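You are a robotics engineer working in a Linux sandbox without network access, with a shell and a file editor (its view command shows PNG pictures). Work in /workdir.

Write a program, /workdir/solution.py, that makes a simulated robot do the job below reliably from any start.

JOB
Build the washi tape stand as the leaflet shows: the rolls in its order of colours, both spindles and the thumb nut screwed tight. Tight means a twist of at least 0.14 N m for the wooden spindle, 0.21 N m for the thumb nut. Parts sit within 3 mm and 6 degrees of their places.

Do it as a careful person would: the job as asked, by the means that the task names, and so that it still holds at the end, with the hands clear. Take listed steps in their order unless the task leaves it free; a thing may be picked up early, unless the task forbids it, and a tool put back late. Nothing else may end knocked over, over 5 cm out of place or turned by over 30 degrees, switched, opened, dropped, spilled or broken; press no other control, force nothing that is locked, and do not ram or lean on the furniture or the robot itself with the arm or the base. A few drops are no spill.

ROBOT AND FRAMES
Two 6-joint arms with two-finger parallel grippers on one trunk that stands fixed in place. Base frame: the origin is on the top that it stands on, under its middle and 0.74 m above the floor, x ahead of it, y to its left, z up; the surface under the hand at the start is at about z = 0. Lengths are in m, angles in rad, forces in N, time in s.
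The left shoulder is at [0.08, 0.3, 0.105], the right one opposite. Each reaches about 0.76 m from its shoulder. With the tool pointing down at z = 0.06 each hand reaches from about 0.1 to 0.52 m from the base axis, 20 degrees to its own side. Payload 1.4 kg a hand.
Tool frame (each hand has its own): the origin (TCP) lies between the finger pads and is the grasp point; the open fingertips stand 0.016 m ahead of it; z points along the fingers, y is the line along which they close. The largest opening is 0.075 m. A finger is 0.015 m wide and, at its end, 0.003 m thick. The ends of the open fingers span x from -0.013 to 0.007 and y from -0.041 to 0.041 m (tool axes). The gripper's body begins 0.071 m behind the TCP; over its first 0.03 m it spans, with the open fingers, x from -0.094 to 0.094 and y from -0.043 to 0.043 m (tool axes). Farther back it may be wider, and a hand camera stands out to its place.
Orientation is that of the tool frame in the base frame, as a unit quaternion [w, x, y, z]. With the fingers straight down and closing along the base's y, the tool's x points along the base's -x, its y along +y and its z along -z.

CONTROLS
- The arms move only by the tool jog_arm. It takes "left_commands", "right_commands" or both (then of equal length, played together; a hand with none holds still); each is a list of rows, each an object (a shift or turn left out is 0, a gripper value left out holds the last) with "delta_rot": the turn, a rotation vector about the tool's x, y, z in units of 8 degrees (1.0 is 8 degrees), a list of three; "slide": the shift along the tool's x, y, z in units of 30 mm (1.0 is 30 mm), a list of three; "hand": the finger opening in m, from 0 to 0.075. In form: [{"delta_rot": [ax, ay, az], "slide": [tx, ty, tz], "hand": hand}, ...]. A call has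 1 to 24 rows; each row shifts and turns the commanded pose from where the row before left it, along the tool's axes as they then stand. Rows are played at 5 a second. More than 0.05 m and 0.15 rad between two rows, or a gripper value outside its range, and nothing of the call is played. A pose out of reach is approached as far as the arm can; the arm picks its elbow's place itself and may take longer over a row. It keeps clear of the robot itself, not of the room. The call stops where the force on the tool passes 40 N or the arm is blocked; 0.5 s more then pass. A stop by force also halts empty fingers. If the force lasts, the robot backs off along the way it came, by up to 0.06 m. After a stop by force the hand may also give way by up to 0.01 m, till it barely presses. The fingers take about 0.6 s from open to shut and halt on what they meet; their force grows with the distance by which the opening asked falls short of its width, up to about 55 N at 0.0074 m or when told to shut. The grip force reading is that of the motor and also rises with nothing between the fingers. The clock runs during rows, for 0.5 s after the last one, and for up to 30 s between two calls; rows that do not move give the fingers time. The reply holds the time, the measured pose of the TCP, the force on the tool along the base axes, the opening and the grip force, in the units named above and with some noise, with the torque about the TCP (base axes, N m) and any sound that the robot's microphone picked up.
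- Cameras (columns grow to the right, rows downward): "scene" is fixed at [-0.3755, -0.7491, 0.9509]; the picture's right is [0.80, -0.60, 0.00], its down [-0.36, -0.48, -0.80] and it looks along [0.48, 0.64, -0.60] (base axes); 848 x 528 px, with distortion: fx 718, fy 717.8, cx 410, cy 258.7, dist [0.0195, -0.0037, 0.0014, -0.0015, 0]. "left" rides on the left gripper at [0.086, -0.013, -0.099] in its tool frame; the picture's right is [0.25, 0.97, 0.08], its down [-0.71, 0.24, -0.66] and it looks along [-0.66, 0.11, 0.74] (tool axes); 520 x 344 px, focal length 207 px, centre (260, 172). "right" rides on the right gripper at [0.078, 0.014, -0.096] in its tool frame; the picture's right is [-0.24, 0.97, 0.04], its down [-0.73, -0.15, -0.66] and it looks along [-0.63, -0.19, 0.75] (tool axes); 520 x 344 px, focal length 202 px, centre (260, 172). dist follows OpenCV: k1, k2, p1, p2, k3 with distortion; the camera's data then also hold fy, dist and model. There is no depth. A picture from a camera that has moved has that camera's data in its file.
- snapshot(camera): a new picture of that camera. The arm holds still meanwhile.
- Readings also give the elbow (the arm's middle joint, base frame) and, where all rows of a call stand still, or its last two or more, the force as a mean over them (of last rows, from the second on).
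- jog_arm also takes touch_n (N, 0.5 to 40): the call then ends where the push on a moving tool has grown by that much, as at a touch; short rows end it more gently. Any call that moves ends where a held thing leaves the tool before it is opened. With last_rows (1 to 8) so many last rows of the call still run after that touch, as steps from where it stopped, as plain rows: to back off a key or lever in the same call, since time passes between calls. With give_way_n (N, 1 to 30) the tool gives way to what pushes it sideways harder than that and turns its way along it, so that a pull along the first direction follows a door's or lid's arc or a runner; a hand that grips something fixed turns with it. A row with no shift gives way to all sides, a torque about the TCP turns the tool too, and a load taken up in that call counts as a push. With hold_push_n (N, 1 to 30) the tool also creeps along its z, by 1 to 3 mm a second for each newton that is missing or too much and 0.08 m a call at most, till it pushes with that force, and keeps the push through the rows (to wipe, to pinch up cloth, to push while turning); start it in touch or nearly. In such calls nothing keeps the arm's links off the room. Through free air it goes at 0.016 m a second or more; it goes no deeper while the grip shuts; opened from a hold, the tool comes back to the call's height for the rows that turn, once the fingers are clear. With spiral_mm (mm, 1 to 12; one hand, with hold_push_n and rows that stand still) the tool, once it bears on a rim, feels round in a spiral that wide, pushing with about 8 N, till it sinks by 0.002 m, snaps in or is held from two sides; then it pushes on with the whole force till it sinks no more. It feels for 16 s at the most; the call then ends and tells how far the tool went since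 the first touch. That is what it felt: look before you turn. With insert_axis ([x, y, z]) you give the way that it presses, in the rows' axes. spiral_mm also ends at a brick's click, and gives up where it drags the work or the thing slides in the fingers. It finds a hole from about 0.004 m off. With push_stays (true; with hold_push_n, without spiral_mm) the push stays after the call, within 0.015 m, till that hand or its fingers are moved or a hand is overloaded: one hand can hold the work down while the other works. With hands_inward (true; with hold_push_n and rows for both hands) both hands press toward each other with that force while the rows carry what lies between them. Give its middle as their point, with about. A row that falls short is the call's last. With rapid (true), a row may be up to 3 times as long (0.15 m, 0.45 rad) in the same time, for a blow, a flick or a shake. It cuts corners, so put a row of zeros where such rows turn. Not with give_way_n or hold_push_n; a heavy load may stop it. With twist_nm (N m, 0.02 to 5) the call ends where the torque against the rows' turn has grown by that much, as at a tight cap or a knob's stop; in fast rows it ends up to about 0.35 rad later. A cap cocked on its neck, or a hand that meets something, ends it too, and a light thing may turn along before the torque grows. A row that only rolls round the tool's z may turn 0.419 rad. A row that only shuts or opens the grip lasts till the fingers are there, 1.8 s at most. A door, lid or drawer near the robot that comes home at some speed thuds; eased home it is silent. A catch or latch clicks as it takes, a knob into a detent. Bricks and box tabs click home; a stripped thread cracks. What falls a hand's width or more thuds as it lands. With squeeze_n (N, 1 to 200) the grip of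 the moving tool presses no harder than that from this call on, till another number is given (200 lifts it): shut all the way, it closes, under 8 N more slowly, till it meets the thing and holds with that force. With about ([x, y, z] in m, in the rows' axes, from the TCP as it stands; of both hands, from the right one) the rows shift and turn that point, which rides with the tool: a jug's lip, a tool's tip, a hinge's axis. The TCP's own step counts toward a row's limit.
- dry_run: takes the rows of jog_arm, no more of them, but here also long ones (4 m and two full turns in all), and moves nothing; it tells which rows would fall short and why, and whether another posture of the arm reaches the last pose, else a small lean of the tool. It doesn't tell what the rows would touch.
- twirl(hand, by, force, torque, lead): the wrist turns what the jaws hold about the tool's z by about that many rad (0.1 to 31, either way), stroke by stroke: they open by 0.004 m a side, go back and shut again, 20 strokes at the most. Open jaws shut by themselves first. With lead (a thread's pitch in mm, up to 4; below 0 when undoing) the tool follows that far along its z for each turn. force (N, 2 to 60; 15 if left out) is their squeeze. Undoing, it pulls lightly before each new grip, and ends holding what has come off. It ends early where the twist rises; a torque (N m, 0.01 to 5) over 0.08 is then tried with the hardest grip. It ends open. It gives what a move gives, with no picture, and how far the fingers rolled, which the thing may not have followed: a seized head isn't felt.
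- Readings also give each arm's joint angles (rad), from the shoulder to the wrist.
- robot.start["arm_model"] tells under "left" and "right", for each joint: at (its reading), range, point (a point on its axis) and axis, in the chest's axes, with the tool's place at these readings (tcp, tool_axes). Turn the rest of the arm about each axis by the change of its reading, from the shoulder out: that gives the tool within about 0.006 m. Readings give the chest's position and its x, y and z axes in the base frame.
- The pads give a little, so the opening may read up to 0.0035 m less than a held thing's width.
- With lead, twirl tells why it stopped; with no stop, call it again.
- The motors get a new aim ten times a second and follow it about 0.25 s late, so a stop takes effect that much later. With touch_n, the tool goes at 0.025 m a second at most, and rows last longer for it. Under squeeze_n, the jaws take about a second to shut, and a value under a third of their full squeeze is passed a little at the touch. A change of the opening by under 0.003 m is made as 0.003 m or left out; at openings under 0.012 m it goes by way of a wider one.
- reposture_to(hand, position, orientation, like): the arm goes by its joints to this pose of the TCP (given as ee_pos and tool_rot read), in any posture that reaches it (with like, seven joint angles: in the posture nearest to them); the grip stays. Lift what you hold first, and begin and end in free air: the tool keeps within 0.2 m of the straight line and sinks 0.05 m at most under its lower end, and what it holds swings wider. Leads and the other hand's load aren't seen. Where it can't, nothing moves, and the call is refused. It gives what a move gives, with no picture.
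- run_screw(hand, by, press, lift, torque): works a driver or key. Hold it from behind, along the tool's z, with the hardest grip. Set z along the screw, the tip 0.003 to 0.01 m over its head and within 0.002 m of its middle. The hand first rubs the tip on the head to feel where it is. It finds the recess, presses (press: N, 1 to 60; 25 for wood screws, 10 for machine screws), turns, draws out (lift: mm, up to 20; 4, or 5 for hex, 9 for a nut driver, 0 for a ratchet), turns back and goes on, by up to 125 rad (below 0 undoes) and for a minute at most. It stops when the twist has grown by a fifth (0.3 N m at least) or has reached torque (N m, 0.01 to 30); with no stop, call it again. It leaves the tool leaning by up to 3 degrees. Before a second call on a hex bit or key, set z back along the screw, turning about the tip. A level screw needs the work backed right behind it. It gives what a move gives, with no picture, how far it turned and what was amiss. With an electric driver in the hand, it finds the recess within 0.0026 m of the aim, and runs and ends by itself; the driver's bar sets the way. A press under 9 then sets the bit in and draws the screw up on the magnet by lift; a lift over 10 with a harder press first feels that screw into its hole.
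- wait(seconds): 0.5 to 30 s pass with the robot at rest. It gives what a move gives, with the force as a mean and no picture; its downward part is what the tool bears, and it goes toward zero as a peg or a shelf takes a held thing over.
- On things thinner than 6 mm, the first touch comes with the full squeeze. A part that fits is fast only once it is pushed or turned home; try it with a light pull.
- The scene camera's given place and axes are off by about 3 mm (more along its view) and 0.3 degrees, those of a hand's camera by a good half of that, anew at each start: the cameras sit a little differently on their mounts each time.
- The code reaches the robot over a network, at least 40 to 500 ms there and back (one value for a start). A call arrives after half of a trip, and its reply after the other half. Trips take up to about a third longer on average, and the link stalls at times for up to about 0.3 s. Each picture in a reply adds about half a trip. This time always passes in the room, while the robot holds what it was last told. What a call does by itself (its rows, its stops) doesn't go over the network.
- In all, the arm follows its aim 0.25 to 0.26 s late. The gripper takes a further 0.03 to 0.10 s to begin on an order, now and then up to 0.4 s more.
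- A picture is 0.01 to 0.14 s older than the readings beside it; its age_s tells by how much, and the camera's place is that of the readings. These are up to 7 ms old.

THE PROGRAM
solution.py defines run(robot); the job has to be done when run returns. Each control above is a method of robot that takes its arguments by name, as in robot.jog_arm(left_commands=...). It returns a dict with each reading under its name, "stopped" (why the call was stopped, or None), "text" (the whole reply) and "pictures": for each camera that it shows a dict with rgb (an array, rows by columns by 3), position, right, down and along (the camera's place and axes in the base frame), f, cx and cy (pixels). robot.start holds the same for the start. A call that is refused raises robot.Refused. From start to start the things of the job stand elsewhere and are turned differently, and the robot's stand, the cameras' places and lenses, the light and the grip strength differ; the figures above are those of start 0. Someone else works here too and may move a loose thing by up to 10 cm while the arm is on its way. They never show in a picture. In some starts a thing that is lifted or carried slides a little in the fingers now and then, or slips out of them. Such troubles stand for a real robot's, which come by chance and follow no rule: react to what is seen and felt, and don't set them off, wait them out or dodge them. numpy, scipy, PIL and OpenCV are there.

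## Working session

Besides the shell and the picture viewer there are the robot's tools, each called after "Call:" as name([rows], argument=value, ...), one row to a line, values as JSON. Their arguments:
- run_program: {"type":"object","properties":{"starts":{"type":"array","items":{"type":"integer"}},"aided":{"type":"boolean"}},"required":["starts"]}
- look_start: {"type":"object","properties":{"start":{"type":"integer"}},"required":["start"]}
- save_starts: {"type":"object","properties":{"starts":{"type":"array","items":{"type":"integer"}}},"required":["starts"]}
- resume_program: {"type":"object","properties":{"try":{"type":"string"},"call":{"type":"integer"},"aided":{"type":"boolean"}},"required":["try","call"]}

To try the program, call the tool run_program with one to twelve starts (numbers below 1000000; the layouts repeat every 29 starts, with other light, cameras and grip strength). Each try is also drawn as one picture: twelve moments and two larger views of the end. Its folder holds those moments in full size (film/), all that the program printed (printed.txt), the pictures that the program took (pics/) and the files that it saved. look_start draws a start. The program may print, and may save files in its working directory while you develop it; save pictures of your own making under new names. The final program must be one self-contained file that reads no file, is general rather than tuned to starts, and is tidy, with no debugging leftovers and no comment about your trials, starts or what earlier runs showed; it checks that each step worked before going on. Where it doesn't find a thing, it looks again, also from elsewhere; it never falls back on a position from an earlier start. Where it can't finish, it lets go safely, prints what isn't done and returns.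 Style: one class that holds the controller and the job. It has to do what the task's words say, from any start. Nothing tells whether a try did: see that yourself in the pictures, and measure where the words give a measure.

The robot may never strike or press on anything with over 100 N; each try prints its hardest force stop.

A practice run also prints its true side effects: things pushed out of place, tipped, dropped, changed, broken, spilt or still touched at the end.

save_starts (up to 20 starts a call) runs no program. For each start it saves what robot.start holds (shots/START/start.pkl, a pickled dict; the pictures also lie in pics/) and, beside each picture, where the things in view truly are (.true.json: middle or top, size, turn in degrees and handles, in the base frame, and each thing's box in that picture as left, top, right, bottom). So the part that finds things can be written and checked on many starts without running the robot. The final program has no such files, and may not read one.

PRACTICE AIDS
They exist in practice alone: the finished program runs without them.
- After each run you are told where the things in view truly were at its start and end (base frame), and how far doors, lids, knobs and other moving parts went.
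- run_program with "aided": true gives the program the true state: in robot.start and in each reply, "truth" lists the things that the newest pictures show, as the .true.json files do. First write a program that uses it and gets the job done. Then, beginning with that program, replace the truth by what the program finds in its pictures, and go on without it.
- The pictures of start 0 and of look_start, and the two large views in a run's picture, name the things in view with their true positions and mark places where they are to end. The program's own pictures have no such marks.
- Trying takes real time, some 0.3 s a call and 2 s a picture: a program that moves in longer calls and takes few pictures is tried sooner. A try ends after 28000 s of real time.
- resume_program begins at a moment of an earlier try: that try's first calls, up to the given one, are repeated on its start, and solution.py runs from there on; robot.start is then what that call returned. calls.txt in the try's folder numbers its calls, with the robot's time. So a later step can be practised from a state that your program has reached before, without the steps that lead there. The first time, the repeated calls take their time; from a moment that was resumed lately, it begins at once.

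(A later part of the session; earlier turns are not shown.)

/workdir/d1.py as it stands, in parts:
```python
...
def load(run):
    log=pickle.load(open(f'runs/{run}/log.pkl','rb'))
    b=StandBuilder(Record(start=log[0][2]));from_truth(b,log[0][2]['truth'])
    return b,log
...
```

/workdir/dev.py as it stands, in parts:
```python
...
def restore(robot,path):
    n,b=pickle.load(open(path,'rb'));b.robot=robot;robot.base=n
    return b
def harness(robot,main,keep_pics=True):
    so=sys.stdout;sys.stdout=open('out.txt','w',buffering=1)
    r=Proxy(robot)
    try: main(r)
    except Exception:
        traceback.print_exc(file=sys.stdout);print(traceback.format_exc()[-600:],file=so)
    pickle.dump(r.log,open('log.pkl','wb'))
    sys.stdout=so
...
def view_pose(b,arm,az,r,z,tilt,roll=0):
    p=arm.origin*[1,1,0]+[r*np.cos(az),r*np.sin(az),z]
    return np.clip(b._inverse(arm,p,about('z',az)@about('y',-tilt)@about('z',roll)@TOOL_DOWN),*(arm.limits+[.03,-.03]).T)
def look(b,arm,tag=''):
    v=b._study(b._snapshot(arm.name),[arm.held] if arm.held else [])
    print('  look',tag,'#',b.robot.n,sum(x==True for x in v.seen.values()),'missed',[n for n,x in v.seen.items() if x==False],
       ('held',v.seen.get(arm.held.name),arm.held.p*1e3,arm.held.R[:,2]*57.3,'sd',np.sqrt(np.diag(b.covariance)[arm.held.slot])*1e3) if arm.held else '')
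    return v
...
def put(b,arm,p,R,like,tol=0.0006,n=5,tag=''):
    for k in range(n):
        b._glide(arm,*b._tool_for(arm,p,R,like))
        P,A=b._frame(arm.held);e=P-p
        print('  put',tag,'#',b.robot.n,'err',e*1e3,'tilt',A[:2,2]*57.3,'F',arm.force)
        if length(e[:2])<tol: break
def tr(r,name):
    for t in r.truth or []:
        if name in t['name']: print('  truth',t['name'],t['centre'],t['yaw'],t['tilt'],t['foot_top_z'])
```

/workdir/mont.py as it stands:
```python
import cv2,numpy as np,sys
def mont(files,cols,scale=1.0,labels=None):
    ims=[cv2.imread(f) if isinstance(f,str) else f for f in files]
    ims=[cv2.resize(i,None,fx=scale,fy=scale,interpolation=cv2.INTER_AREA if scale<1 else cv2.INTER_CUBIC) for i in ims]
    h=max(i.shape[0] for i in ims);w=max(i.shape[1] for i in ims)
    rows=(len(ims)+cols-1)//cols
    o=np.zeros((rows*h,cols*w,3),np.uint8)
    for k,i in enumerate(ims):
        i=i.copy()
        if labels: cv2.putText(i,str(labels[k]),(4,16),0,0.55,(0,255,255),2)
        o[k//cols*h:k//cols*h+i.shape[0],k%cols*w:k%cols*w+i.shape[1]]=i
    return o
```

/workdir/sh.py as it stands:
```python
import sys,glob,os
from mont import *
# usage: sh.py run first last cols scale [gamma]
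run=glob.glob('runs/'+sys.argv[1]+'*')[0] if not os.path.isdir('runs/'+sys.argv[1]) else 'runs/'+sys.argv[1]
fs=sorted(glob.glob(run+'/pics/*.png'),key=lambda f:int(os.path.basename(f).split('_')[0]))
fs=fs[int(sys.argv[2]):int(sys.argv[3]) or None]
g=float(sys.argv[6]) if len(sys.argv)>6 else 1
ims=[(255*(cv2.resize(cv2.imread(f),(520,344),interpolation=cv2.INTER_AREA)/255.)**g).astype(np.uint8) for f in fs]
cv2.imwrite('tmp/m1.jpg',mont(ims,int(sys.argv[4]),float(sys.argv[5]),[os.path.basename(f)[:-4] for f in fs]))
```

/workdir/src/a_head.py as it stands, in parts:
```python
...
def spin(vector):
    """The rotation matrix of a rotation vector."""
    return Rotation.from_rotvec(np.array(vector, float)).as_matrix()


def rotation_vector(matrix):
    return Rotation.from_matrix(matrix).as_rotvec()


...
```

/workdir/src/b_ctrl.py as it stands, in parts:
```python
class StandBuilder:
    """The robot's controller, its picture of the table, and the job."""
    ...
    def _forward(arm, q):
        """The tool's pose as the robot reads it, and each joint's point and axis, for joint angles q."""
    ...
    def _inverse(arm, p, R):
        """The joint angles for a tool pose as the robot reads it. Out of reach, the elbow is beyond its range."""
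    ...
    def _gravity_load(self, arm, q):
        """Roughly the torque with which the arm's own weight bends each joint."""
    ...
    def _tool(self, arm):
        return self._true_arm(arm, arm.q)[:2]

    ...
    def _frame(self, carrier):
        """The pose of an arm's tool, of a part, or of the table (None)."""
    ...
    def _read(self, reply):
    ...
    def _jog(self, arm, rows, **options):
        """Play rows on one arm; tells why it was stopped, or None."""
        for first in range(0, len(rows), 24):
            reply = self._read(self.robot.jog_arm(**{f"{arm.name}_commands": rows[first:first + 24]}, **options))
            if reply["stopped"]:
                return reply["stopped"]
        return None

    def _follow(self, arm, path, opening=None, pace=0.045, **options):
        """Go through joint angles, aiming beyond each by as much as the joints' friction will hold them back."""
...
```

Call:
run_program(starts=[4,6,8], aided=true)

```text
start 4: the program ran to its end; ended at 34 s after 34 calls; force stops 0; side effects: washi tube is still touched; picture: runs/008_start4/film.png
truly, at the start (base frame, m): iron stand base middle [0.347, 0.172, 0.049], turned -94.0 degrees; brass tube middle [0.218, 0.248, 0.031], turned -50.0 degrees; red dotty washi roll middle [0.166, 0.341, 0.006], turned 44.0 degrees; orange dotty washi roll middle [0.468, 0.283, 0.006], turned 30.0 degrees; yellow dotty washi roll middle [0.427, 0.11, 0.006], turned 102.0 degrees; green dotty washi roll middle [0.436, 0.201, 0.006], turned -41.0 degrees; teal dotty washi roll middle [0.224, 0.362, 0.006], turned 131.0 degrees; blue dotty washi roll middle [0.255, 0.008, 0.006], turned 159.0 degrees; purple dotty washi roll middle [0.306, -0.057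, 0.006], turned -53.0 degrees; pink dotty washi roll middle [0.159, 0.459, 0.006], turned 9.0 degrees; keeper bar middle [0.345, 0.379, 0.004], turned -171.0 degrees; wooden spindle middle [0.144, 0.23, 0.013], turned -158.0 degrees; wooden spindle middle [0.198, 0.111, 0.013], turned 101.0 degrees; thumb nut middle [0.153, 0.03, 0.006], turned 22.0 degrees; starry backing board middle [0.366, -0.355, 0.014], turned -97.0 degrees; brass press cap middle [0.334, -0.24, 0.005], turned 100.0 degrees
truly, at the end (base frame, m): iron stand base middle [0.347, 0.172, 0.049], turned -94.0 degrees; brass tube middle [0.346, 0.173, 0.124], turned -91.0 degrees; red dotty washi roll middle [0.166, 0.341, 0.006], turned 44.0 degrees; orange dotty washi roll middle [0.468, 0.283, 0.006], turned 30.0 degrees; yellow dotty washi roll middle [0.427, 0.11, 0.006], turned 102.0 degrees; green dotty washi roll middle [0.436, 0.201, 0.006], turned -41.0 degrees; teal dotty washi roll middle [0.224, 0.362, 0.006], turned 131.0 degrees; blue dotty washi roll middle [0.255, 0.008, 0.006], turned 159.0 degrees; purple dotty washi roll middle [0.306, -0.057, 0.006], turned -53.0 degrees; pink dotty washi roll middle [0.159, 0.459, 0.006], turned 9.0 degrees; keeper bar middle [0.345, 0.379, 0.004], turned -171.0 degrees; wooden spindle middle [0.144, 0.23, 0.013], turned -158.0 degrees; wooden spindle middle [0.198, 0.111, 0.013], turned 101.0 degrees; thumb nut middle [0.153, 0.03, 0.006], turned 22.0 degrees; starry backing board middle [0.366, -0.355, 0.014], turned -97.0 degrees; clear pane middle [0.252, -0.548, 0.014], turned -97.0 degrees

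start 6: the program ran to its end; ended at 33 s after 31 calls; force stops 0; side effects: washi tube is still touched; picture: runs/008_start6/film.png
truly, at the start (base frame, m): iron stand base middle [0.236, 0.112, 0.048], turned -91.0 degrees; brass tube middle [0.187, -0.014, 0.03], turned -79.0 degrees; red dotty washi roll middle [0.164, 0.362, 0.005], turned -72.0 degrees; orange dotty washi roll middle [0.219, -0.184, 0.005], turned -80.0 degrees; yellow dotty washi roll middle [0.244, -0.087, 0.005], turned -172.0 degrees; green dotty washi roll middle [0.245, 0.266, 0.005], turned -98.0 degrees; teal dotty washi roll middle [0.145, 0.238, 0.005], turned -108.0 degrees; blue dotty washi roll middle [0.31, -0.042, 0.005], turned 39.0 degrees; purple dotty washi roll middle [0.012, -0.122, 0.005], turned 144.0 degrees; pink dotty washi roll middle [0.309, 0.038, 0.005], turned -112.0 degrees; keeper bar middle [0.319, 0.3, 0.003], turned 100.0 degrees; wooden spindle middle [0.145, 0.033, 0.012], turned -82.0 degrees; wooden spindle middle [0.376, -0.104, 0.012], turned -146.0 degrees; thumb nut middle [0.013, 0.132, 0.005], turned 14.0 degrees; brass press cap middle [0.376, -0.262, 0.004], turned 52.0 degrees; brass press cap middle [0.329, -0.194, 0.004], turned 122.0 degrees
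truly, at the end (base frame, m): iron stand base middle [0.236, 0.112, 0.048], turned -91.0 degrees; brass tube middle [0.239, 0.108, 0.132], turned -59.0 degrees; red dotty washi roll middle [0.164, 0.362, 0.005], turned -72.0 degrees; orange dotty washi roll middle [0.219, -0.184, 0.005], turned -80.0 degrees; yellow dotty washi roll middle [0.244, -0.087, 0.005], turned -172.0 degrees; green dotty washi roll middle [0.245, 0.266, 0.005], turned -98.0 degrees; teal dotty washi roll middle [0.145, 0.238, 0.005], turned -108.0 degrees; blue dotty washi roll middle [0.31, -0.042, 0.005], turned 39.0 degrees; purple dotty washi roll middle [0.012, -0.122, 0.005], turned 144.0 degrees; pink dotty washi roll middle [0.309, 0.038, 0.005], turned -112.0 degrees; keeper bar middle [0.319, 0.3, 0.003], turned 100.0 degrees; wooden spindle middle [0.145, 0.033, 0.012], turned -82.0 degrees; wooden spindle middle [0.376, -0.104, 0.012], turned -146.0 degrees; thumb nut middle [0.013, 0.132, 0.005], turned 14.0 degrees; plaque back middle [0.272, -0.448, 0.025], turned -87.0 degrees; starry backing board middle [0.393, -0.443, 0.013], turned -113.0 degrees

start 8: the program ran to its end; ended at 32 s after 32 calls; force stops 0; side effects: washi tube is still touched; picture: runs/008_start8/film.png
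truly, at the start (base frame, m): iron stand base middle [0.33, 0.302, 0.045], turned -80.0 degrees; brass tube middle [0.241, 0.16, 0.026], turned -116.0 degrees; red dotty washi roll middle [0.325, 0.02, 0.002], turned 93.0 degrees; orange dotty washi roll middle [0.118, 0.511, 0.002], turned -73.0 degrees; yellow dotty washi roll middle [0.337, 0.536, 0.002], turned 77.0 degrees; green dotty washi roll middle [0.11, -0.01, 0.002], turned 49.0 degrees; teal dotty washi roll middle [0.311, 0.484, 0.002], turned 54.0 degrees; blue dotty washi roll middle [0.423, 0.344, 0.002], turned 10.0 degrees; purple dotty washi roll middle [0.421, 0.061, 0.002], turned -132.0 degrees; pink dotty washi roll middle [0.206, 0.126, 0.002], turned 142.0 degrees; keeper bar middle [0.141, 0.371, -0.001], turned 86.0 degrees; wooden spindle middle [0.336, 0.149, 0.008], turned 21.0 degrees; wooden spindle middle [0.449, 0.243, 0.008], turned -85.0 degrees; thumb nut middle [0.181, 0.201, 0.001], turned -179.0 degrees; starry backing board middle [0.381, -0.246, 0.01], turned -94.0 degrees; shaker plaque leaflet middle [0.571, -0.3, 0.127], turned -94.0 degrees
truly, at the end (base frame, m): iron stand base middle [0.33, 0.302, 0.045], turned -80.0 degrees; brass tube middle [0.331, 0.302, 0.128], turned -74.0 degrees; red dotty washi roll middle [0.325, 0.02, 0.002], turned 93.0 degrees; orange dotty washi roll middle [0.118, 0.511, 0.002], turned -73.0 degrees; yellow dotty washi roll middle [0.337, 0.536, 0.002], turned 77.0 degrees; green dotty washi roll middle [0.11, -0.01, 0.002], turned 49.0 degrees; teal dotty washi roll middle [0.311, 0.484, 0.002], turned 54.0 degrees; blue dotty washi roll middle [0.423, 0.344, 0.002], turned 10.0 degrees; purple dotty washi roll middle [0.421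, 0.061, 0.002], turned -132.0 degrees; pink dotty washi roll middle [0.206, 0.126, 0.002], turned 142.0 degrees; keeper bar middle [0.141, 0.371, -0.001], turned 86.0 degrees; wooden spindle middle [0.336, 0.149, 0.008], turned 21.0 degrees; wooden spindle middle [0.449, 0.243, 0.008], turned -85.0 degrees; thumb nut middle [0.181, 0.201, 0.001], turned -179.0 degrees; clear pane middle [0.276, -0.444, 0.01], turned -94.0 degrees; thick spacer frame middle [0.186, -0.437, 0.013], turned -94.0 degrees
```

```bash
cd /workdir && cat > o.sh <<'EOF'
#!/bin/bash
# compact print of out.txt
for d in runs/$1*; do echo "== $d"; sed -E 's/ +/ /g; s/\[ /[/g; s/ \]/]/g; s/np\.[a-z0-9]+//g; s/ roll//g' $d/out.txt | grep -E "${2:-.}" | tail -n ${3:-200} | cut -c1-${4:-200}; done
EOF
chmod +x o.sh; ./o.sh 008; python3 sh.py 008_start6 7 0 3 0.85
```

```text
== runs/008_start4
 look # 3 6 missed [] 
 look # 5 7 missed ['thumb nut'] 
 look # 7 6 missed ['purple'] 
 look # 9 9 missed ['brass tube'] 
## checkpoint 9 boot t 12.7
 best ((0), (4)) 0.6611228398088805
 look # 11 6 missed ['base'] 
 look # 13 6 missed ['base', 'green'] 
 err [-0.18 0.41 -1.49]
 err [0.01 -1.18 -0.06]
 err [0.19 1.29 1.11]
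 err [-0.02 -0.31 -0.28]
seized True # 17 t 21.4 None tcp [213.73 246.35 48.89] F [0.9, 0.1, -0.4] M [0.0, -0.02, 0.01] gap 0.0132 26.3
 look # 19 6 missed ['base', 'green'] ('held', True, array([17.49, 0.08, 44.89]), array([-26.41, 0. , -50.85]), 'sd', array([0.48, 0.3 , 1.03, 22.72, 7.73, 44.43]))
 best ((0), (18)) 0.8934166890981954
 look # 21 6 missed [] ('held', True, array([17.4 , 0.06, 44.79]), array([-26.59, 0.18, -50.76]), 'sd', array([0.44, 0.29, 0.99, 22.54, 6.99, 43.8]))
 put 0.106 # 22 err [0.87 0.01 0.22] tilt [-0.1 0.04] F [1.5 0.3 0.5]
 put 0.106 # 23 err [0.25 0.52 0.69] tilt [0.12 -0.13] F [1.9 -1.4 -0.5]
 look # 24 6 missed [] ('held', True, array([17.46, 0.03, 44.99]), array([-26.67, 0.29, -50.71]), 'sd', array([0.43, 0.29, 0.97, 22.44, 6.55, 43.47]))
 put 0.103 # 25 err [-0.38 0.13 -1.26] tilt [0.16 0.03] F [1.5 -0.1 0.7]
 look # 26 7 missed [] ('held', True, array([17.54, -0.03, 45.]), array([-26.71, 0.4 , -50.69]), 'sd', array([0.42, 0.28, 0.95, 22.07, 6.1 , 42.68]))
## checkpoint 26 tube t 28.6
 put 0.099 # 27 err [-0.66 0.8 0.39] tilt [0.06 -0.1] F [1.2 -1. 1.9]
 look # 28 7 missed [] ('held', True, array([17.51, -0.08, 45.1]), array([-26.72, 0.51, -50.69]), 'sd', array([0.42, 0.28, 0.93, 21.94, 5.75, 42.3]))
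 put 0.095 # 29 err [-0.39 -0.14 0.65] tilt [0.09 0.1] F [0.7 -0.5 -0.4]
 look # 30 7 missed [] ('held', True, array([17.51, -0.12, 45.22]), array([-26.78, 0.61, -50.65]), 'sd', array([0.41, 0.28, 0.92, 21.72, 5.44, 41.8]))
 put 0.09 # 31 err [-0.42 -0.42 1.03] tilt [0.05 0.2] F [0. -0.8 3.3]
 look # 32 7 missed [] ('held', True, array([17.51, -0.16, 45.3]), array([-26.87, 0.69, -50.6]), 'sd', array([0.41, 0.28, 0.91, 21.5 , 5.18, 41.27]))
 put 0.08 # 33 err [-0.18 0.16 10.73] tilt [-1.43 0.42] F [-2. 0.7 7.4]
 look # 34 7 missed [] ('held', True, array([17.49, -0.18, 45.32]), array([-26.94, 0.72, -50.57]), 'sd', array([0.41, 0.28, 0.91, 21.19, 4.97, 40.64]))
 truth brass tube [0.346, 0.173, 0.124] -91.0 3 [0.091, 0.157]
 truth iron stand base [0.347, 0.172, 0.049] -94.0 0 [-0.001, 0.1]
== runs/008_start6
 look # 3 1 missed [] 
 look # 5 8 missed [] 
 look # 7 7 missed [] 
 look # 9 4 missed [] 
## checkpoint 9 boot t 12.5
 best ((0), (1)) 0.5758888331767216
 look # 11 7 missed [] 
 look # 13 4 missed [] 
 err [-0.58 -0.12 -1.59]
 err [0.66 -2.09 1.65]
 err [3.3 -1.1 0.69]
 err [-1.43 -1.59 0.89]
seized True # 18 t 23.8 None tcp [185.96 -9.91 49.59] F [0.7, -0.1, 0.9] M [0.0, 0.0, 0.0] gap 0.0132 26.0
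 look # 20 7 missed [] ('held', True, array([17.94, 0.14, 45.74]), array([-25.05, -0.08, -51.53]), 'sd', array([0.57, 0.32, 1.68, 22.14, 8.58, 44.96]))
 best ((0), (20)) 0.8231263272002758
 look # 22 7 missed [] ('held', True, array([18.04, 0.08, 45.04]), array([-25.15, 0.03, -51.49]), 'sd', array([0.54, 0.3 , 1.6 , 21.94, 7.73, 44.49]))
 put 0.106 # 23 err [1.89 1.53 -0.08] tilt [0.03 -0.32] F [-0.4 0. -0.1]
 put 0.106 # 24 err [0.27 -0.3 -0.66] tilt [0.25 -0.01] F [1.3 -0.9 1.1]
 look # 25 7 missed [] ('held', True, array([18.22, 0.07, 44.95]), array([-25.39, 0.02, -51.37]), 'sd', array([0.53, 0.3 , 1.58, 21.91, 7.26, 44.37]))
 put 0.103 # 26 err [-0.31 0.24 0.11] tilt [0.02 -0.09] F [1. -0.1 0.8]
 look # 27 7 missed [] ('held', True, array([18.4 , 0.05, 44.65]), array([-25.51, 0.05, -51.31]), 'sd', array([0.52, 0.3 , 1.57, 21.57, 6.67, 43.61]))
## checkpoint 27 tube t 30.6
 put 0.099 # 28 err [2.64 -2.99 4.] tilt [-1. 1.02] F [1. -0.1 3.4]
 look # 29 7 missed [] ('held', True, array([18.54, 0.05, 44.34]), array([-25.63, 0.06, -51.25]), 'sd', array([0.51, 0.3 , 1.54, 21.31, 6.39, 43.03]))
 put 0.095 # 30 err [2.57 -3.1 7.48] tilt [-0.81 0.92] F [-1.2 1.6 10.1]
 look # 31 7 missed [] ('held', True, array([18.63, 0.04, 44.15]), array([-25.75, 0.06, -51.19]), 'sd', array([0.51, 0.29, 1.53, 21.03, 6.15, 42.36]))
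 truth brass tube [0.239, 0.108, 0.132] -59.0 3 [0.099, 0.165]
 truth iron stand base [0.236, 0.112, 0.048] -91.0 0 [-0.002, 0.099]
== runs/008_start8
 look # 3 7 missed [] 
 look # 5 8 missed [] 
 look # 7 9 missed [] 
 look # 9 9 missed [] 
## checkpoint 9 boot t 12.0
 best ((0), (5)) 0.6494277145824224
 look # 11 5 missed ['base', 'red', 'purple'] 
 look # 13 7 missed ['base', 'purple'] 
 err [-1.77 0.55 -2.1]
 err [0.02 -0.11 0.56]
seized True # 15 t 19.8 None tcp [236.87 162.94 46.33] F [-0.6, 0.0, 1.8] M [0.05, 0.04, 0.02] gap 0.0133 26.9
 look # 17 7 missed ['purple'] ('held', True, array([15.66, 0.1 , 43.68]), array([-25.17, -0.14, -51.47]), 'sd', array([0.48, 0.3 , 1.41, 21.98, 8.49, 44.82]))
 best ((0), (19)) 0.8419883224605136
 look # 19 7 missed [] ('held', True, array([15.3 , 0.1 , 43.65]), array([-25.29, -0.14, -51.42]), 'sd', array([0.44, 0.29, 1.31, 21.67, 7.81, 44.06]))
 put 0.106 # 20 err [0.79 -0.02 1.06] tilt [-0.21 -0.13] F [1.9 -0.2 0.6]
 put 0.106 # 21 err [-0.5 0.16 -0.99] tilt [-0.2 -0.01] F [0.3 -0.3 1.]
 look # 22 7 missed [] ('held', True, array([15.45, 0.13, 43.99]), array([-25.35, -0.2 , -51.39]), 'sd', array([0.42, 0.28, 1.27, 21.46, 7.32, 43.61]))
 put 0.103 # 23 err [-0.44 1.79 -1.45] tilt [0.37 0.16] F [-1. -0.7 -0.3]
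 put 0.103 # 24 err [0.51 1.37 0.38] tilt [0.03 0.13] F [-2.2 -0.2 -3.1]
 put 0.103 # 25 err [0.73 -1.26 1.29] tilt [-0.48 -0.18] F [-0.6 0.1 -1.8]
 put 0.103 # 26 err [-1.08 -0.93 -1.23] tilt [0.6 -0.14] F [0.1 -1. -0.2]
 put 0.103 # 27 err [0.11 -0.19 -0.2] tilt [0.25 0.14] F [1.4 0.5 0.4]
 look # 28 7 missed [] ('held', True, array([15.55, 0.16, 44.09]), array([-25.41, -0.23, -51.36]), 'sd', array([0.41, 0.28, 1.25, 21.18, 6.95, 43.07]))
## checkpoint 28 tube t 29.3
 put 0.099 # 29 err [0.38 0.69 1.99] tilt [-0.64 -0.08] F [0.8 0.1 1.7]
 look # 30 7 missed [] ('held', True, array([15.6 , 0.16, 44.22]), array([-25.48, -0.25, -51.32]), 'sd', array([0.4 , 0.28, 1.23, 21.04, 6.7 , 42.76]))
 put 0.095 # 31 err [0.52 0.23 4.85] tilt [-0.55 -0.01] F [-0.9 -0.1 3.9]
 look # 32 7 missed [] ('held', True, array([15.63, 0.15, 44.28]), array([-25.51, -0.25, -51.31]), 'sd', array([0.4 , 0.28, 1.22, 20.82, 6.54, 42.23]))
 truth brass tube [0.331, 0.302, 0.128] -74.0 2 [0.096, 0.161]
 truth iron stand base [0.33, 0.302, 0.045] -80.0 0 [-0.006, 0.096]
```

View /workdir/tmp/m1.jpg

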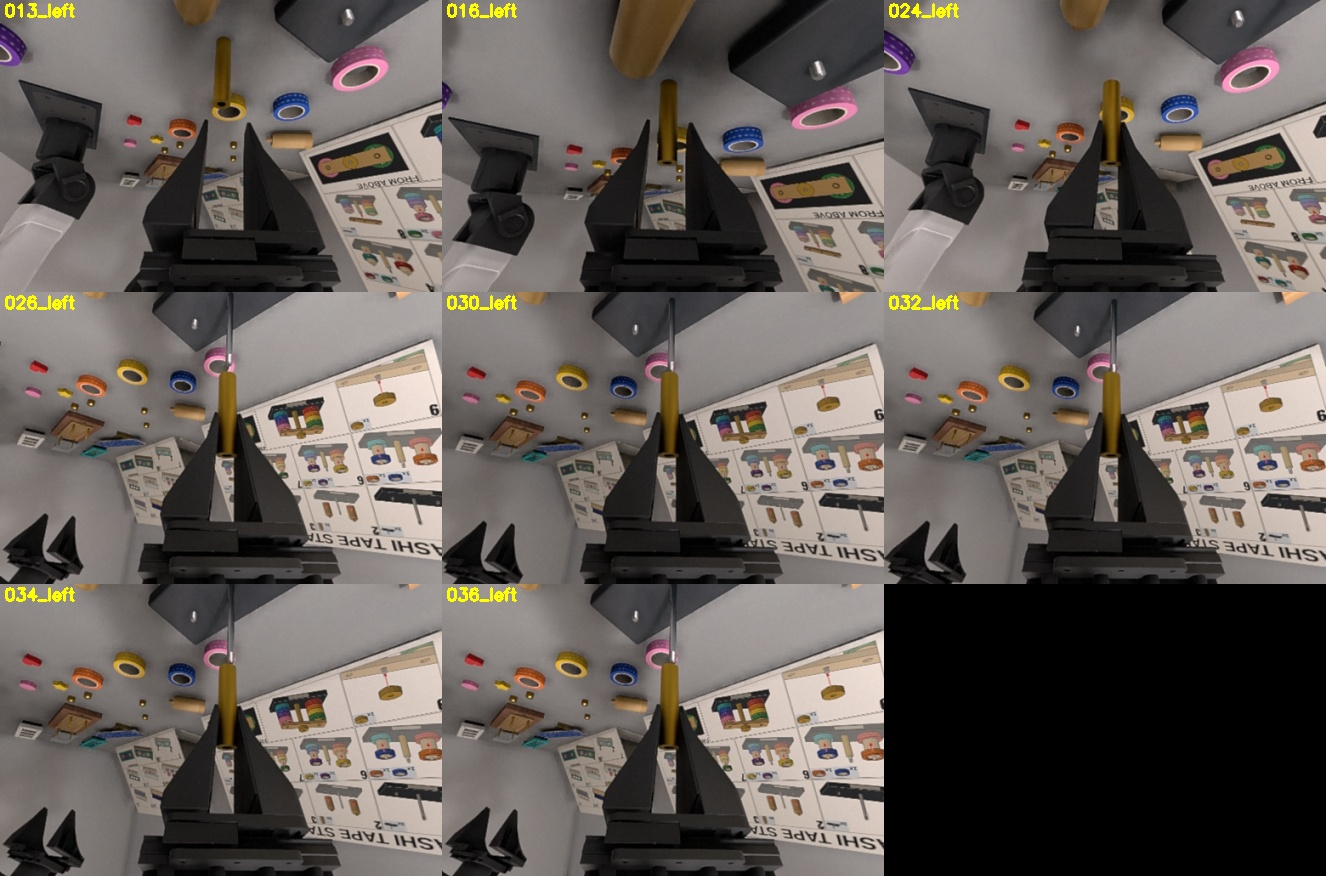

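```bash
cd /workdir && cat > solution.py <<'EOF'
import sys; sys.path.insert(0,'/workdir')
from dev import *
def main(r):
    b=StandBuilder(r);arm=b.left
    b._follow(arm,[view_pose(b,arm,-0.3,0.3,0.15,0.3,0.5)])
    aim=arm.q+arm.lag;rec=[]
    def step(dq,n=1,**k):
        nonlocal aim
        p,R=b._forward(arm,np.linspace(aim,aim+dq,n+1))[:2];aim=aim+dq
        b._jog(arm,[{"slide":((p[i+1]-p[i])@R[i]/0.03).tolist(),"delta_rot":(rotation_vector(R[i].T@R[i+1])/np.radians(8)).tolist()} for i in range(n)],**k)
        rec.append((aim,arm.q,np.r_[arm.force,r.last['left_moment']],np.array(r.last['left_joint angles'])[[0,1,3,4,5,6]]))
    d=np.array([1,-1,1,-1,1,1])*0.002
    for s,n in ((1,20),(-1,30),(1,15)):
        for i in range(n): step(s*d)
    for i in range(10): step(d*0.01)
    for i in range(10): step(d*0.25)
    for s in (1,-1):
        for i in range(6): step(s*d*4,1)
    for s in (1,-1):
        for i in range(6): step(s*d*4,6)
    pickle.dump(rec,open('rec.pkl','wb'))
def run(robot): harness(robot,main)
EOF
```

```text
(no output)
```

Call:
run_program(starts=[6], aided=true)

```text
start 6: the program ran to its end; ended at 109 s after 110 calls; force stops 0; side effects: none; picture: runs/009_start6/film.png
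truly, at the start (base frame, m): iron stand base middle [0.236, 0.112, 0.048], turned -91.0 degrees; brass tube middle [0.187, -0.014, 0.03], turned -79.0 degrees; red dotty washi roll middle [0.164, 0.362, 0.005], turned -72.0 degrees; orange dotty washi roll middle [0.219, -0.184, 0.005], turned -80.0 degrees; yellow dotty washi roll middle [0.244, -0.087, 0.005], turned -172.0 degrees; green dotty washi roll middle [0.245, 0.266, 0.005], turned -98.0 degrees; teal dotty washi roll middle [0.145, 0.238, 0.005], turned -108.0 degrees; blue dotty washi roll middle [0.31, -0.042, 0.005], turned 39.0 degrees; purple dotty washi roll middle [0.012, -0.122, 0.005], turned 144.0 degrees; pink dotty washi roll middle [0.309, 0.038, 0.005], turned -112.0 degrees; keeper bar middle [0.319, 0.3, 0.003], turned 100.0 degrees; wooden spindle middle [0.145, 0.033, 0.012], turned -82.0 degrees; wooden spindle middle [0.376, -0.104, 0.012], turned -146.0 degrees; thumb nut middle [0.013, 0.132, 0.005], turned 14.0 degrees; brass press cap middle [0.376, -0.262, 0.004], turned 52.0 degrees; brass press cap middle [0.329, -0.194, 0.004], turned 122.0 degrees
truly, at the end (base frame, m): iron stand base middle [0.236, 0.112, 0.048], turned -91.0 degrees; brass tube middle [0.187, -0.014, 0.03], turned -79.0 degrees; red dotty washi roll middle [0.164, 0.362, 0.005], turned -72.0 degrees; orange dotty washi roll middle [0.219, -0.184, 0.005], turned -80.0 degrees; yellow dotty washi roll middle [0.244, -0.087, 0.005], turned -172.0 degrees; green dotty washi roll middle [0.245, 0.266, 0.005], turned -98.0 degrees; teal dotty washi roll middle [0.145, 0.238, 0.005], turned -108.0 degrees; blue dotty washi roll middle [0.31, -0.042, 0.005], turned 39.0 degrees; purple dotty washi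 roll middle [0.012, -0.122, 0.005], turned 144.0 degrees; pink dotty washi roll middle [0.309, 0.038, 0.005], turned -112.0 degrees; keeper bar middle [0.319, 0.3, 0.003], turned 100.0 degrees; wooden spindle middle [0.145, 0.033, 0.012], turned -82.0 degrees; wooden spindle middle [0.376, -0.104, 0.012], turned -146.0 degrees; thumb nut middle [0.013, 0.132, 0.005], turned 14.0 degrees; brass press cap middle [0.376, -0.262, 0.004], turned 52.0 degrees; brass press cap middle [0.329, -0.194, 0.004], turned 122.0 degrees
```

```bash
cd /workdir && python3 -c "import matplotlib" ; cat > plot.py <<'EOF'
import numpy as np,cv2
def plot(series,w=660,h=230,title=''):
    im=np.full((h,w,3),255,np.uint8);lo=min(np.min(s) for s in series);hi=max(np.max(s) for s in series)
    for s,c in zip(series,[(0,0,255),(255,0,0),(0,140,0),(0,0,0),(200,0,200),(0,160,200)]):
        P=np.c_[np.linspace(5,w-5,len(s)),h-5-(np.array(s)-lo)/(hi-lo+1e-9)*(h-10)].astype(np.int32)
        cv2.polylines(im,[P],False,c,1,cv2.LINE_AA)
        for p in P: cv2.circle(im,tuple(p),1,c,-1)
    cv2.putText(im,f'{title} {lo:.2f}..{hi:.2f}',(4,14),0,0.45,(0,0,0),1);cv2.rectangle(im,(0,0),(w-1,h-1),(0,0,0))
    return im
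EOF
python3 - <<'EOF'
import pickle
from plot import *
from mont import mont
rec=pickle.load(open('runs/009_start6/rec.pkl','rb'))
A,Q,F,J=[np.array(x) for x in zip(*rec)]
cv2.imwrite('tmp/m1.png',mont([plot([(A[:,j]-A[0,j])*1e3,(Q[:,j]-A[0,j])*1e3],title=f'j{j}') for j in range(6)],2))
EOF
```

```text
Traceback (most recent call last):
  File "<string>", line 1, in <module>
    import matplotlib
ModuleNotFoundError: No module named 'matplotlib'
```

View /workdir/tmp/m1.png

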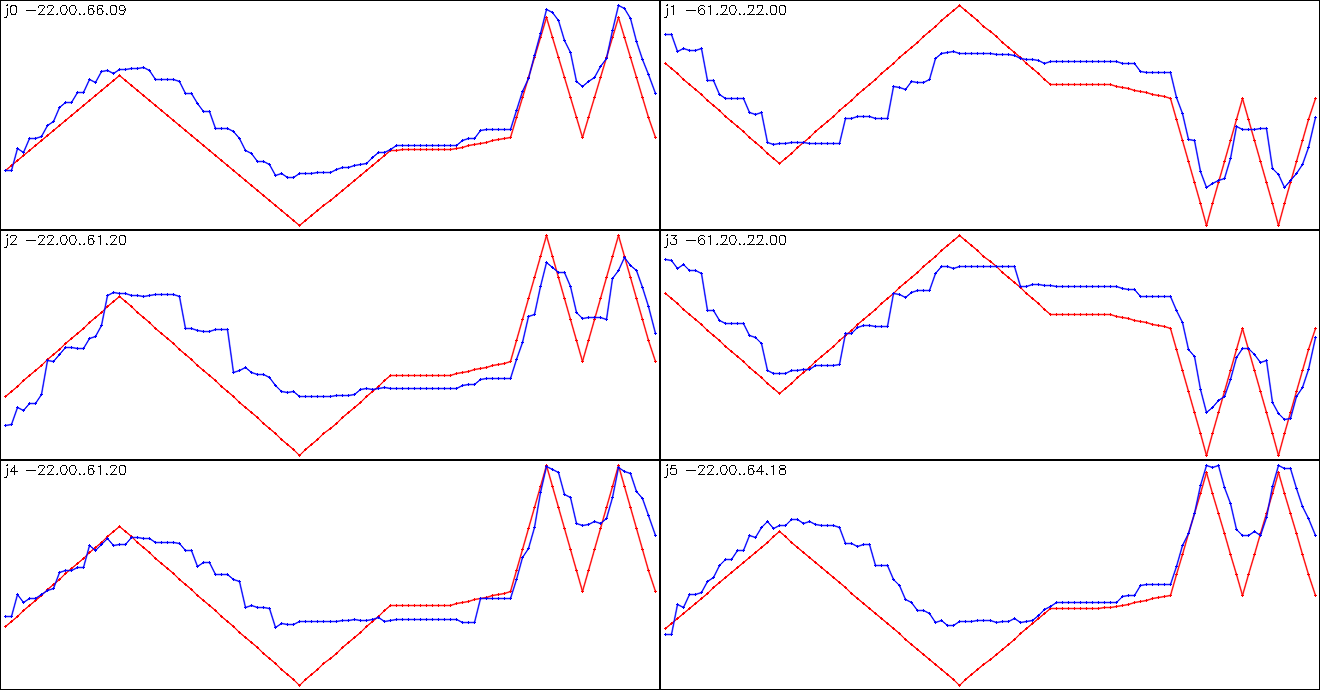

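```bash
cd /workdir && python3 - <<'EOF'
from dev import *
from plot import *
from mont import mont
rec=pickle.load(open('runs/009_start6/rec.pkl','rb'))
b=StandBuilder(Record(start=pickle.load(open('runs/009_start6/log.pkl','rb'))[0][2]))
A,Q,F,J=[np.array(x) for x in zip(*rec)]
T=[]
for q,f in zip(Q,F):
    p,R,P,X=b._forward(b.left,q);T.append(-(np.cross(X,p-P)@f[:3]+X@f[3:]))
T=np.array(T);E=(A-Q)*1e3
print('q vs joint readings',((Q-J)*1e3).std(0))
ims=[]
for j in range(6):
    k=np.polyfit(E[:,j],T[:,j],1);print(j,k[0]*1e3,(T[:,j]-np.polyval(k,E[:,j])).std(),T[66:75,j].std())
    ims.append(plot([np.polyval(k,E[:,j]),T[:,j]],title=f'j{j}'))
cv2.imwrite('tmp/m1.png',mont(ims,2))
EOF
```

```text
q vs joint readings [0.89 1.1  1.11 1.   1.26 0.89]
0 17.47632317416053 0.1495222020077577 0.04382121957693415
1 -10.083034813975932 0.14639630403437698 0.05022867051462543
2 33.40493782775536 0.25899881152522997 0.05238469591861817
3 -25.765630956072883 0.17962006426822938 0.03225944794846471
4 -3.4108304465538586 0.08470488923275937 0.03578483842381056
5 0.7108311927673926 0.03451378385557076 0.028269495811394582
```

View /workdir/tmp/m1.png

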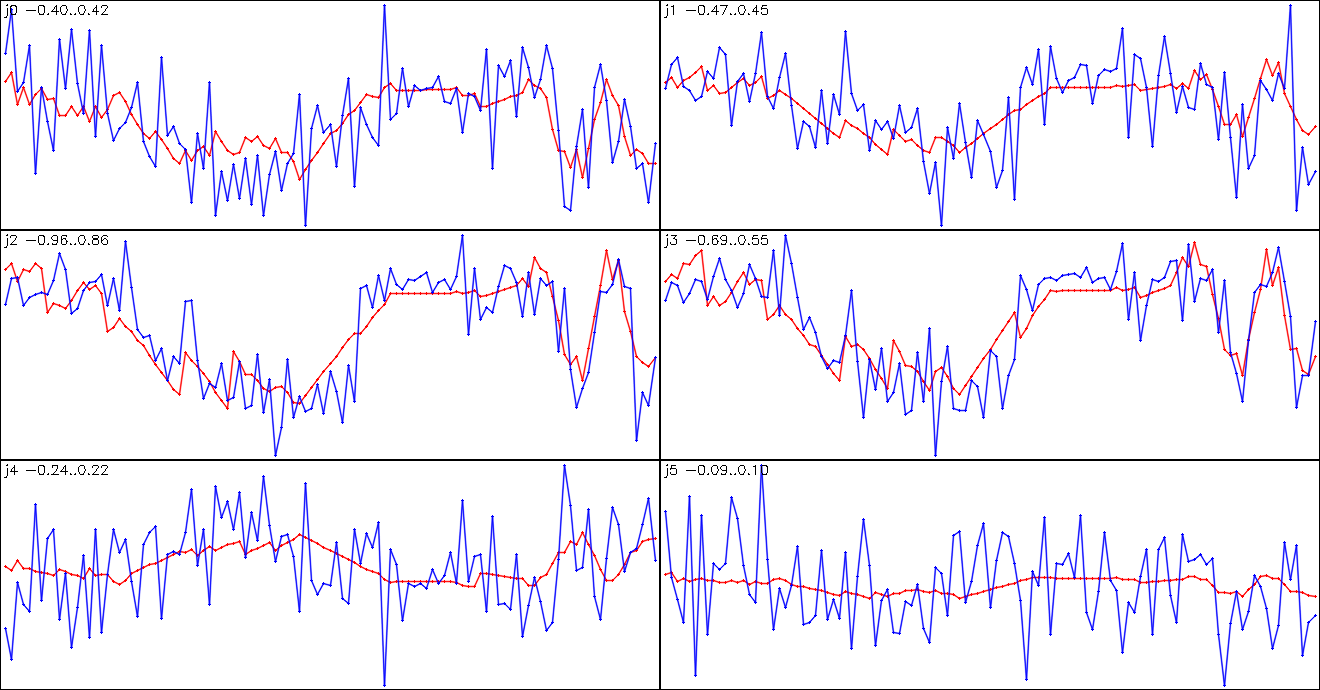

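```bash
cd /workdir && sed -n '1,3p;26,32p' runs/008_start8/calls.txt | cut -c1-200; cat > solution.py <<'EOF'
import sys,glob; sys.path.insert(0,'/workdir')
from dev import *
def main(r):
    ck={29.3:'8',30.6:'6',28.6:'4'}
    k=min(ck,key=lambda t:abs(t-r.start['time']))
    b=restore(r,glob.glob(f'/workdir/runs/008_start{ck[k]}/ck_*tube.pkl')[0]);arm=b.left;part=b.tube
    q=arm.q;b._read(r.start);print(r.start['time'],(arm.q-q)*1e3)
    seat=lambda x,z:b._frame(b.base)[0]+b._frame(b.base)[1]@[x,0,z]
    R=b._tool(arm)[1]
    def rep(tag):
        P,A=b._frame(part);print(tag,'t',r.last['time'],(P-seat(0,0))*1e3,A[:2,2]*57.3,arm.force,r.last['stopped'])
    put(b,arm,seat(0.002,0.1035),np.eye(3),R,n=1)
    for k in range(2):
        axis=-b._forward(arm,arm.q)[1][2]
        b._jog(arm,[{}]*5,hold_push_n=5,spiral_mm=4,insert_axis=axis.tolist());rep('spiral');print(r.last['text'][:400].replace('\n','|'));look(b,arm);tr(r,'tube')
    b._jog(arm,[{}]*3);rep('still')
def run(robot): harness(robot,main)
EOF
```

```text
1 2.0 s jog_arm
2 3.6 s jog_arm
3 3.7 s snapshot
26 28.5 s jog_arm
27 29.3 s jog_arm
28 29.4 s snapshot
29 30.4 s jog_arm
30 30.4 s snapshot
31 31.4 s jog_arm
32 31.5 s snapshot
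```

Call:
resume_program(try="008_start8", call=28, aided=true)

```text
start 8: the program ran to its end; ended at 71 s after 6 calls; force stops 0; side effects: washi tube is still touched; picture: runs/010_start8/film.png
truly, at the start (base frame, m): iron stand base middle [0.33, 0.302, 0.045], turned -80.0 degrees; brass tube middle [0.241, 0.16, 0.026], turned -116.0 degrees; red dotty washi roll middle [0.325, 0.02, 0.002], turned 93.0 degrees; orange dotty washi roll middle [0.118, 0.511, 0.002], turned -73.0 degrees; yellow dotty washi roll middle [0.337, 0.536, 0.002], turned 77.0 degrees; green dotty washi roll middle [0.11, -0.01, 0.002], turned 49.0 degrees; teal dotty washi roll middle [0.311, 0.484, 0.002], turned 54.0 degrees; blue dotty washi roll middle [0.423, 0.344, 0.002], turned 10.0 degrees; purple dotty washi roll middle [0.421, 0.061, 0.002], turned -132.0 degrees; pink dotty washi roll middle [0.206, 0.126, 0.002], turned 142.0 degrees; keeper bar middle [0.141, 0.371, -0.001], turned 86.0 degrees; wooden spindle middle [0.336, 0.149, 0.008], turned 21.0 degrees; wooden spindle middle [0.449, 0.243, 0.008], turned -85.0 degrees; thumb nut middle [0.181, 0.201, 0.001], turned -179.0 degrees; starry backing board middle [0.381, -0.246, 0.01], turned -94.0 degrees; shaker plaque leaflet middle [0.571, -0.3, 0.127], turned -94.0 degrees
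truly, at the end (base frame, m): iron stand base middle [0.329, 0.302, 0.045], turned -80.0 degrees; brass tube middle [0.329, 0.302, 0.045], turned -73.0 degrees; red dotty washi roll middle [0.325, 0.02, 0.002], turned 93.0 degrees; orange dotty washi roll middle [0.118, 0.511, 0.002], turned -73.0 degrees; yellow dotty washi roll middle [0.337, 0.536, 0.002], turned 77.0 degrees; green dotty washi roll middle [0.11, -0.01, 0.002], turned 49.0 degrees; teal dotty washi roll middle [0.311, 0.484, 0.002], turned 54.0 degrees; blue dotty washi roll middle [0.423, 0.344, 0.002], turned 10.0 degrees; purple dotty washi roll middle [0.421, 0.061, 0.002], turned -132.0 degrees; pink dotty washi roll middle [0.206, 0.126, 0.002], turned 142.0 degrees; keeper bar middle [0.141, 0.371, -0.001], turned 86.0 degrees; wooden spindle middle [0.336, 0.149, 0.008], turned 21.0 degrees; wooden spindle middle [0.449, 0.243, 0.008], turned -85.0 degrees; thumb nut middle [0.181, 0.201, 0.001], turned -179.0 degrees; clear pane middle [0.276, -0.444, 0.01], turned -94.0 degrees; thick spacer frame middle [0.186, -0.437, 0.013], turned -94.0 degrees
```

```bash
cd /workdir && ./o.sh 010 . 30 420
```

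```text
== runs/010_start8
29.4 [1.79 0.78 -0.52 -0.26 0.88 1.56]
 put # 29 err [0.25 2.37 0.65] tilt [-0.42 -0.12] F [1.2 0.5 -0.3]
spiral t 49.2 [1.4 -0.56 37.16] [-4.39 1.29] [0.49 -0.58 3.76] None
time: 49.2|left_ee_pos: [0.3233, 0.3033, 0.0883]|left_tool_rot: [0.293, 0.031, 0.955, 0.0]|left_wrist_force: [0.7, -1.2, 0.2]|left_mean force: [0.49, -0.58, 3.76]|left_moment: [0.07, -0.02, -0.01]|left_finger_gap: 0.0133|left_finger_force: 27.4|left_joint angles: [-0.019, -0.408, 0.0, 2.36, 0.593, 1.541, -0.075]|left_elbow: [-0.0248, 0.298, 0.347]|right_ee_pos: [0.2791, -0.4188, 0.2493]|right_tool
 look # 31 5 missed ['blue', 'purple'] ('held', True, array([15.54, 0.11, 43.3]), array([-25.37, -0.19, -51.38]), 'sd', array([0.4 , 0.28, 1.22, 21.04, 6.83, 42.7]))
 truth brass tube [0.329, 0.302, 0.065] -74.0 1 [0.033, 0.098]
spiral t 69.1 [4.4 -0.43 14.88] [-8.78 -2.74] [1.37 -0.5 5.09] None
time: 69.1|left_ee_pos: [0.3223, 0.2977, 0.0665]|left_tool_rot: [0.328, 0.01, 0.944, 0.036]|left_wrist_force: [2.2, 2.7, 5.7]|left_mean force: [1.37, -0.5, 5.09]|left_moment: [-0.26, -0.12, 0.06]|left_finger_gap: 0.0133|left_finger_force: 28.7|left_joint angles: [0.073, -0.457, 0.0, 2.506, 0.426, 1.676, 0.016]|left_elbow: [-0.0361, 0.307, 0.3421]|right_ee_pos: [0.279, -0.4188, 0.2493]|right_tool_r
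 look # 33 5 missed ['brass tube'] ('held', False, array([15.63, 0.06, 43.42]), array([-25.36, -0.21, -51.38]), 'sd', array([0.4 , 0.28, 1.08, 21.04, 6.83, 42.69]))
 truth brass tube [0.329, 0.302, 0.045] -73.0 1 [0.012, 0.077]
still t 70.6 [5.84 2.15 15.26] [-9.02 -3.27] [1.73 2.9 6.26] None
```

```bash
cd /workdir && python3 - <<'EOF'
import pickle
log=pickle.load(open('runs/010_start8/log.pkl','rb'))
base=set(log[1][2].keys())
for n,k,r in log:
    if 'spiral_mm' in k: print({a:r[a] for a in r if a not in base});print([l for l in r['text'].split('\n') if not l.startswith(('left_','right_','chest'))])
EOF
```

```text
{'left_mean force': [0.49, -0.58, 3.76], 'right_mean force': [0.67, 0.05, 1.05], 'the left tool went since the first touch': [-0.002, 0.0002, -0.0636]}
['time: 49.2', "left joints allow a turn about the tool's z of: [2.094, -2.269]", 'the left tool went since the first touch: [-0.002, 0.0002, -0.0636]']
{'left_mean force': [1.37, -0.5, 5.09], 'right_mean force': [0.75, 0.03, 0.99], 'the left tool went since the first touch': [-0.0001, -0.001, -0.0011]}
['time: 69.1', "left joints allow a turn about the tool's z of: [2.269, -2.269]", 'the left tool went since the first touch: [-0.0001, -0.001, -0.0011]']
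```

```bash
cd /workdir && cat > f1.py <<'EOF'
from dev import *
for run in sys.argv[1:]:
    log=pickle.load(open(f'runs/{run}/log.pkl','rb'))
    b=StandBuilder(Record(start=log[0][2]));arm=b.left
    p,R=b._forward(arm,arm.q)[:2];D=[];sim=arm.q.copy();sg=np.zeros(6)
    for n,k,r in log[1:]:
        if n!='jog_arm' or 'left_commands' not in k: continue
        q0=arm.q;sim=q0.copy();mv=np.zeros(6)
        for row in k['left_commands']:
            p=p+R@np.array(row.get('slide',[0,0,0]))*0.03;R=R@spin(np.array(row.get('delta_rot',[0,0,0]))*np.radians(8))
            a=b._inverse(arm,p,R);new=np.clip(sim,a-0.009,a+0.009);d=new-sim;mv=np.where(d*mv>=0,mv+d,d);sim=new
            if np.abs(d).max()>0: last=d
        b._read(r)
        if r['stopped']: print('stopped',r['stopped']);break
        D.append((a-arm.q,mv,arm.q,b._gravity_load(arm,arm.q),last))
    E,M,Q,G,L=[np.array(x) for x in zip(*D)]
    print(run,len(E))
    res=np.full(E.shape,np.nan)
    for j in range(6):
        ok=np.abs(M[:,j])>0.012
        X=np.c_[np.sign(M[:,j]),np.ones(len(E))][ok];y=E[ok,j]*1e3
        c=np.linalg.lstsq(X,y,rcond=None)[0];r1=y-X@c;res[ok,j]=r1
        X2=np.c_[X,(Q-Q.mean(0))[ok],L[ok,j]];c2=np.linalg.lstsq(X2,y,rcond=None)[0]
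        print(' j',j,ok.sum(),'fric,bias',c,'sd %.1f'%r1.std(),'with q %.1f'%((y-X2@c2).std()*np.sqrt(len(y)/(len(y)-9))),'autocorr %.2f'%np.corrcoef(r1[1:],r1[:-1])[0,1],'vel',c2[-1:])
    print(np.ma.corrcoef(np.ma.masked_invalid(res.T)).data[np.triu_indices(6,1)])
EOF
python3 f1.py 005_start4 005_start6 005_start13 006_start33
```

```text
005_start4 41
 j 0 39 fric,bias [2.77 2.08] sd 3.1 with q 2.6 autocorr 0.36 vel [-4.31]
 j 1 39 fric,bias [8.4  2.96] sd 4.0 with q 3.9 autocorr 0.14 vel [10.74]
 j 2 38 fric,bias [ 9.5  -3.17] sd 4.0 with q 3.6 autocorr 0.07 vel [16.62]
 j 3 41 fric,bias [11.41 -0.03] sd 3.6 with q 3.2 autocorr 0.10 vel [9.21]
 j 4 35 fric,bias [7.34 3.68] sd 3.1 with q 2.8 autocorr -0.35 vel [25.]
 j 5 39 fric,bias [6.66 1.3 ] sd 3.7 with q 3.1 autocorr -0.03 vel [18.99]
[ 0.04 -0.01 -0.19  0.5   0.67 -0.44  0.45 -0.05 -0.08 -0.65  0.22 -0.18 -0.07 -0.03  0.22]
005_start6 41
 j 0 39 fric,bias [4.34 2.24] sd 4.0 with q 3.9 autocorr 0.14 vel [-6.22]
 j 1 38 fric,bias [9.15 3.29] sd 5.0 with q 3.7 autocorr -0.05 vel [41.73]
 j 2 39 fric,bias [11.19 -4.68] sd 5.7 with q 5.3 autocorr -0.08 vel [18.26]
 j 3 41 fric,bias [7.38 1.72] sd 4.4 with q 4.4 autocorr -0.07 vel [23.11]
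 j 4 36 fric,bias [7.61 1.92] sd 3.1 with q 2.8 autocorr -0.10 vel [-2.41]
 j 5 39 fric,bias [9.4  0.86] sd 4.4 with q 4.3 autocorr 0.07 vel [8.68]
[-0.11  0.3  -0.29  0.54  0.69 -0.37 -0.02 -0.44 -0.24 -0.64  0.19  0.18 -0.04 -0.26  0.39]
005_start13 41
 j 0 39 fric,bias [4.47 1.53] sd 3.0 with q 3.1 autocorr 0.15 vel [-4.84]
 j 1 39 fric,bias [8.7  3.03] sd 4.6 with q 4.2 autocorr 0.12 vel [22.43]
 j 2 39 fric,bias [10.8  -4.54] sd 5.0 with q 5.2 autocorr 0.00 vel [37.55]
 j 3 40 fric,bias [10.1   2.53] sd 3.8 with q 3.7 autocorr -0.32 vel [17.72]
 j 4 34 fric,bias [6.81 1.46] sd 3.0 with q 3.0 autocorr 0.16 vel [30.4]
 j 5 39 fric,bias [ 7.26 -0.28] sd 4.1 with q 3.2 autocorr -0.07 vel [40.01]
[ 0.03  0.15 -0.29  0.43  0.6  -0.26  0.39  0.04 -0.25 -0.49  0.05  0.2  -0.12 -0.34  0.58]
006_start33 60
 j 0 21 fric,bias [ 3.39 -0.37] sd 3.1 with q 2.9 autocorr 0.43 vel [-60.23]
 j 1 36 fric,bias [ 8.96 -0.51] sd 4.9 with q 4.6 autocorr 0.17 vel [6.13]
 j 2 46 fric,bias [ 8.92 -1.3 ] sd 6.7 with q 6.7 autocorr 0.07 vel [41.13]
 j 3 38 fric,bias [11.23 -1.7 ] sd 4.0 with q 3.6 autocorr 0.23 vel [42.72]
 j 4 1 fric,bias [ 2.16 -2.16] sd 0.0 with q nan autocorr nan vel [0.03]
 j 5 18 fric,bias [6.47 1.33] sd 3.0 with q 2.7 autocorr 0.50 vel [-56.89]
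[ 0.36 -0.21  0.14   nan  0.78 -0.63  0.15   nan  0.13 -0.72   nan -0.11   nan  0.38   nan]/workdir/f1.py:24: RuntimeWarning: invalid value encountered in sqrt
  print(' j',j,ok.sum(),'fric,bias',c,'sd %.1f'%r1.std(),'with q %.1f'%((y-X2@c2).std()*np.sqrt(len(y)/(len(y)-9))),'autocorr %.2f'%np.corrcoef(r1[1:],r1[:-1])[0,1],'vel',c2[-1:])
numpy/lib/_function_base_impl.py:571: RuntimeWarning: Mean of empty slice.
  avg = a.mean(axis, **keepdims_kw)
numpy/_core/_methods.py:136: RuntimeWarning: invalid value encountered in divide
  ret = um.true_divide(
numpy/lib/_function_base_impl.py:3057: RuntimeWarning: Degrees of freedom <= 0 for slice
  c = cov(x, y, rowvar, dtype=dtype)
numpy/lib/_function_base_impl.py:2914: RuntimeWarning: divide by zero encountered in divide
  c *= np.true_divide(1, fact)
numpy/lib/_function_base_impl.py:2914: RuntimeWarning: invalid value encountered in multiply
  c *= np.true_divide(1, fact)
```

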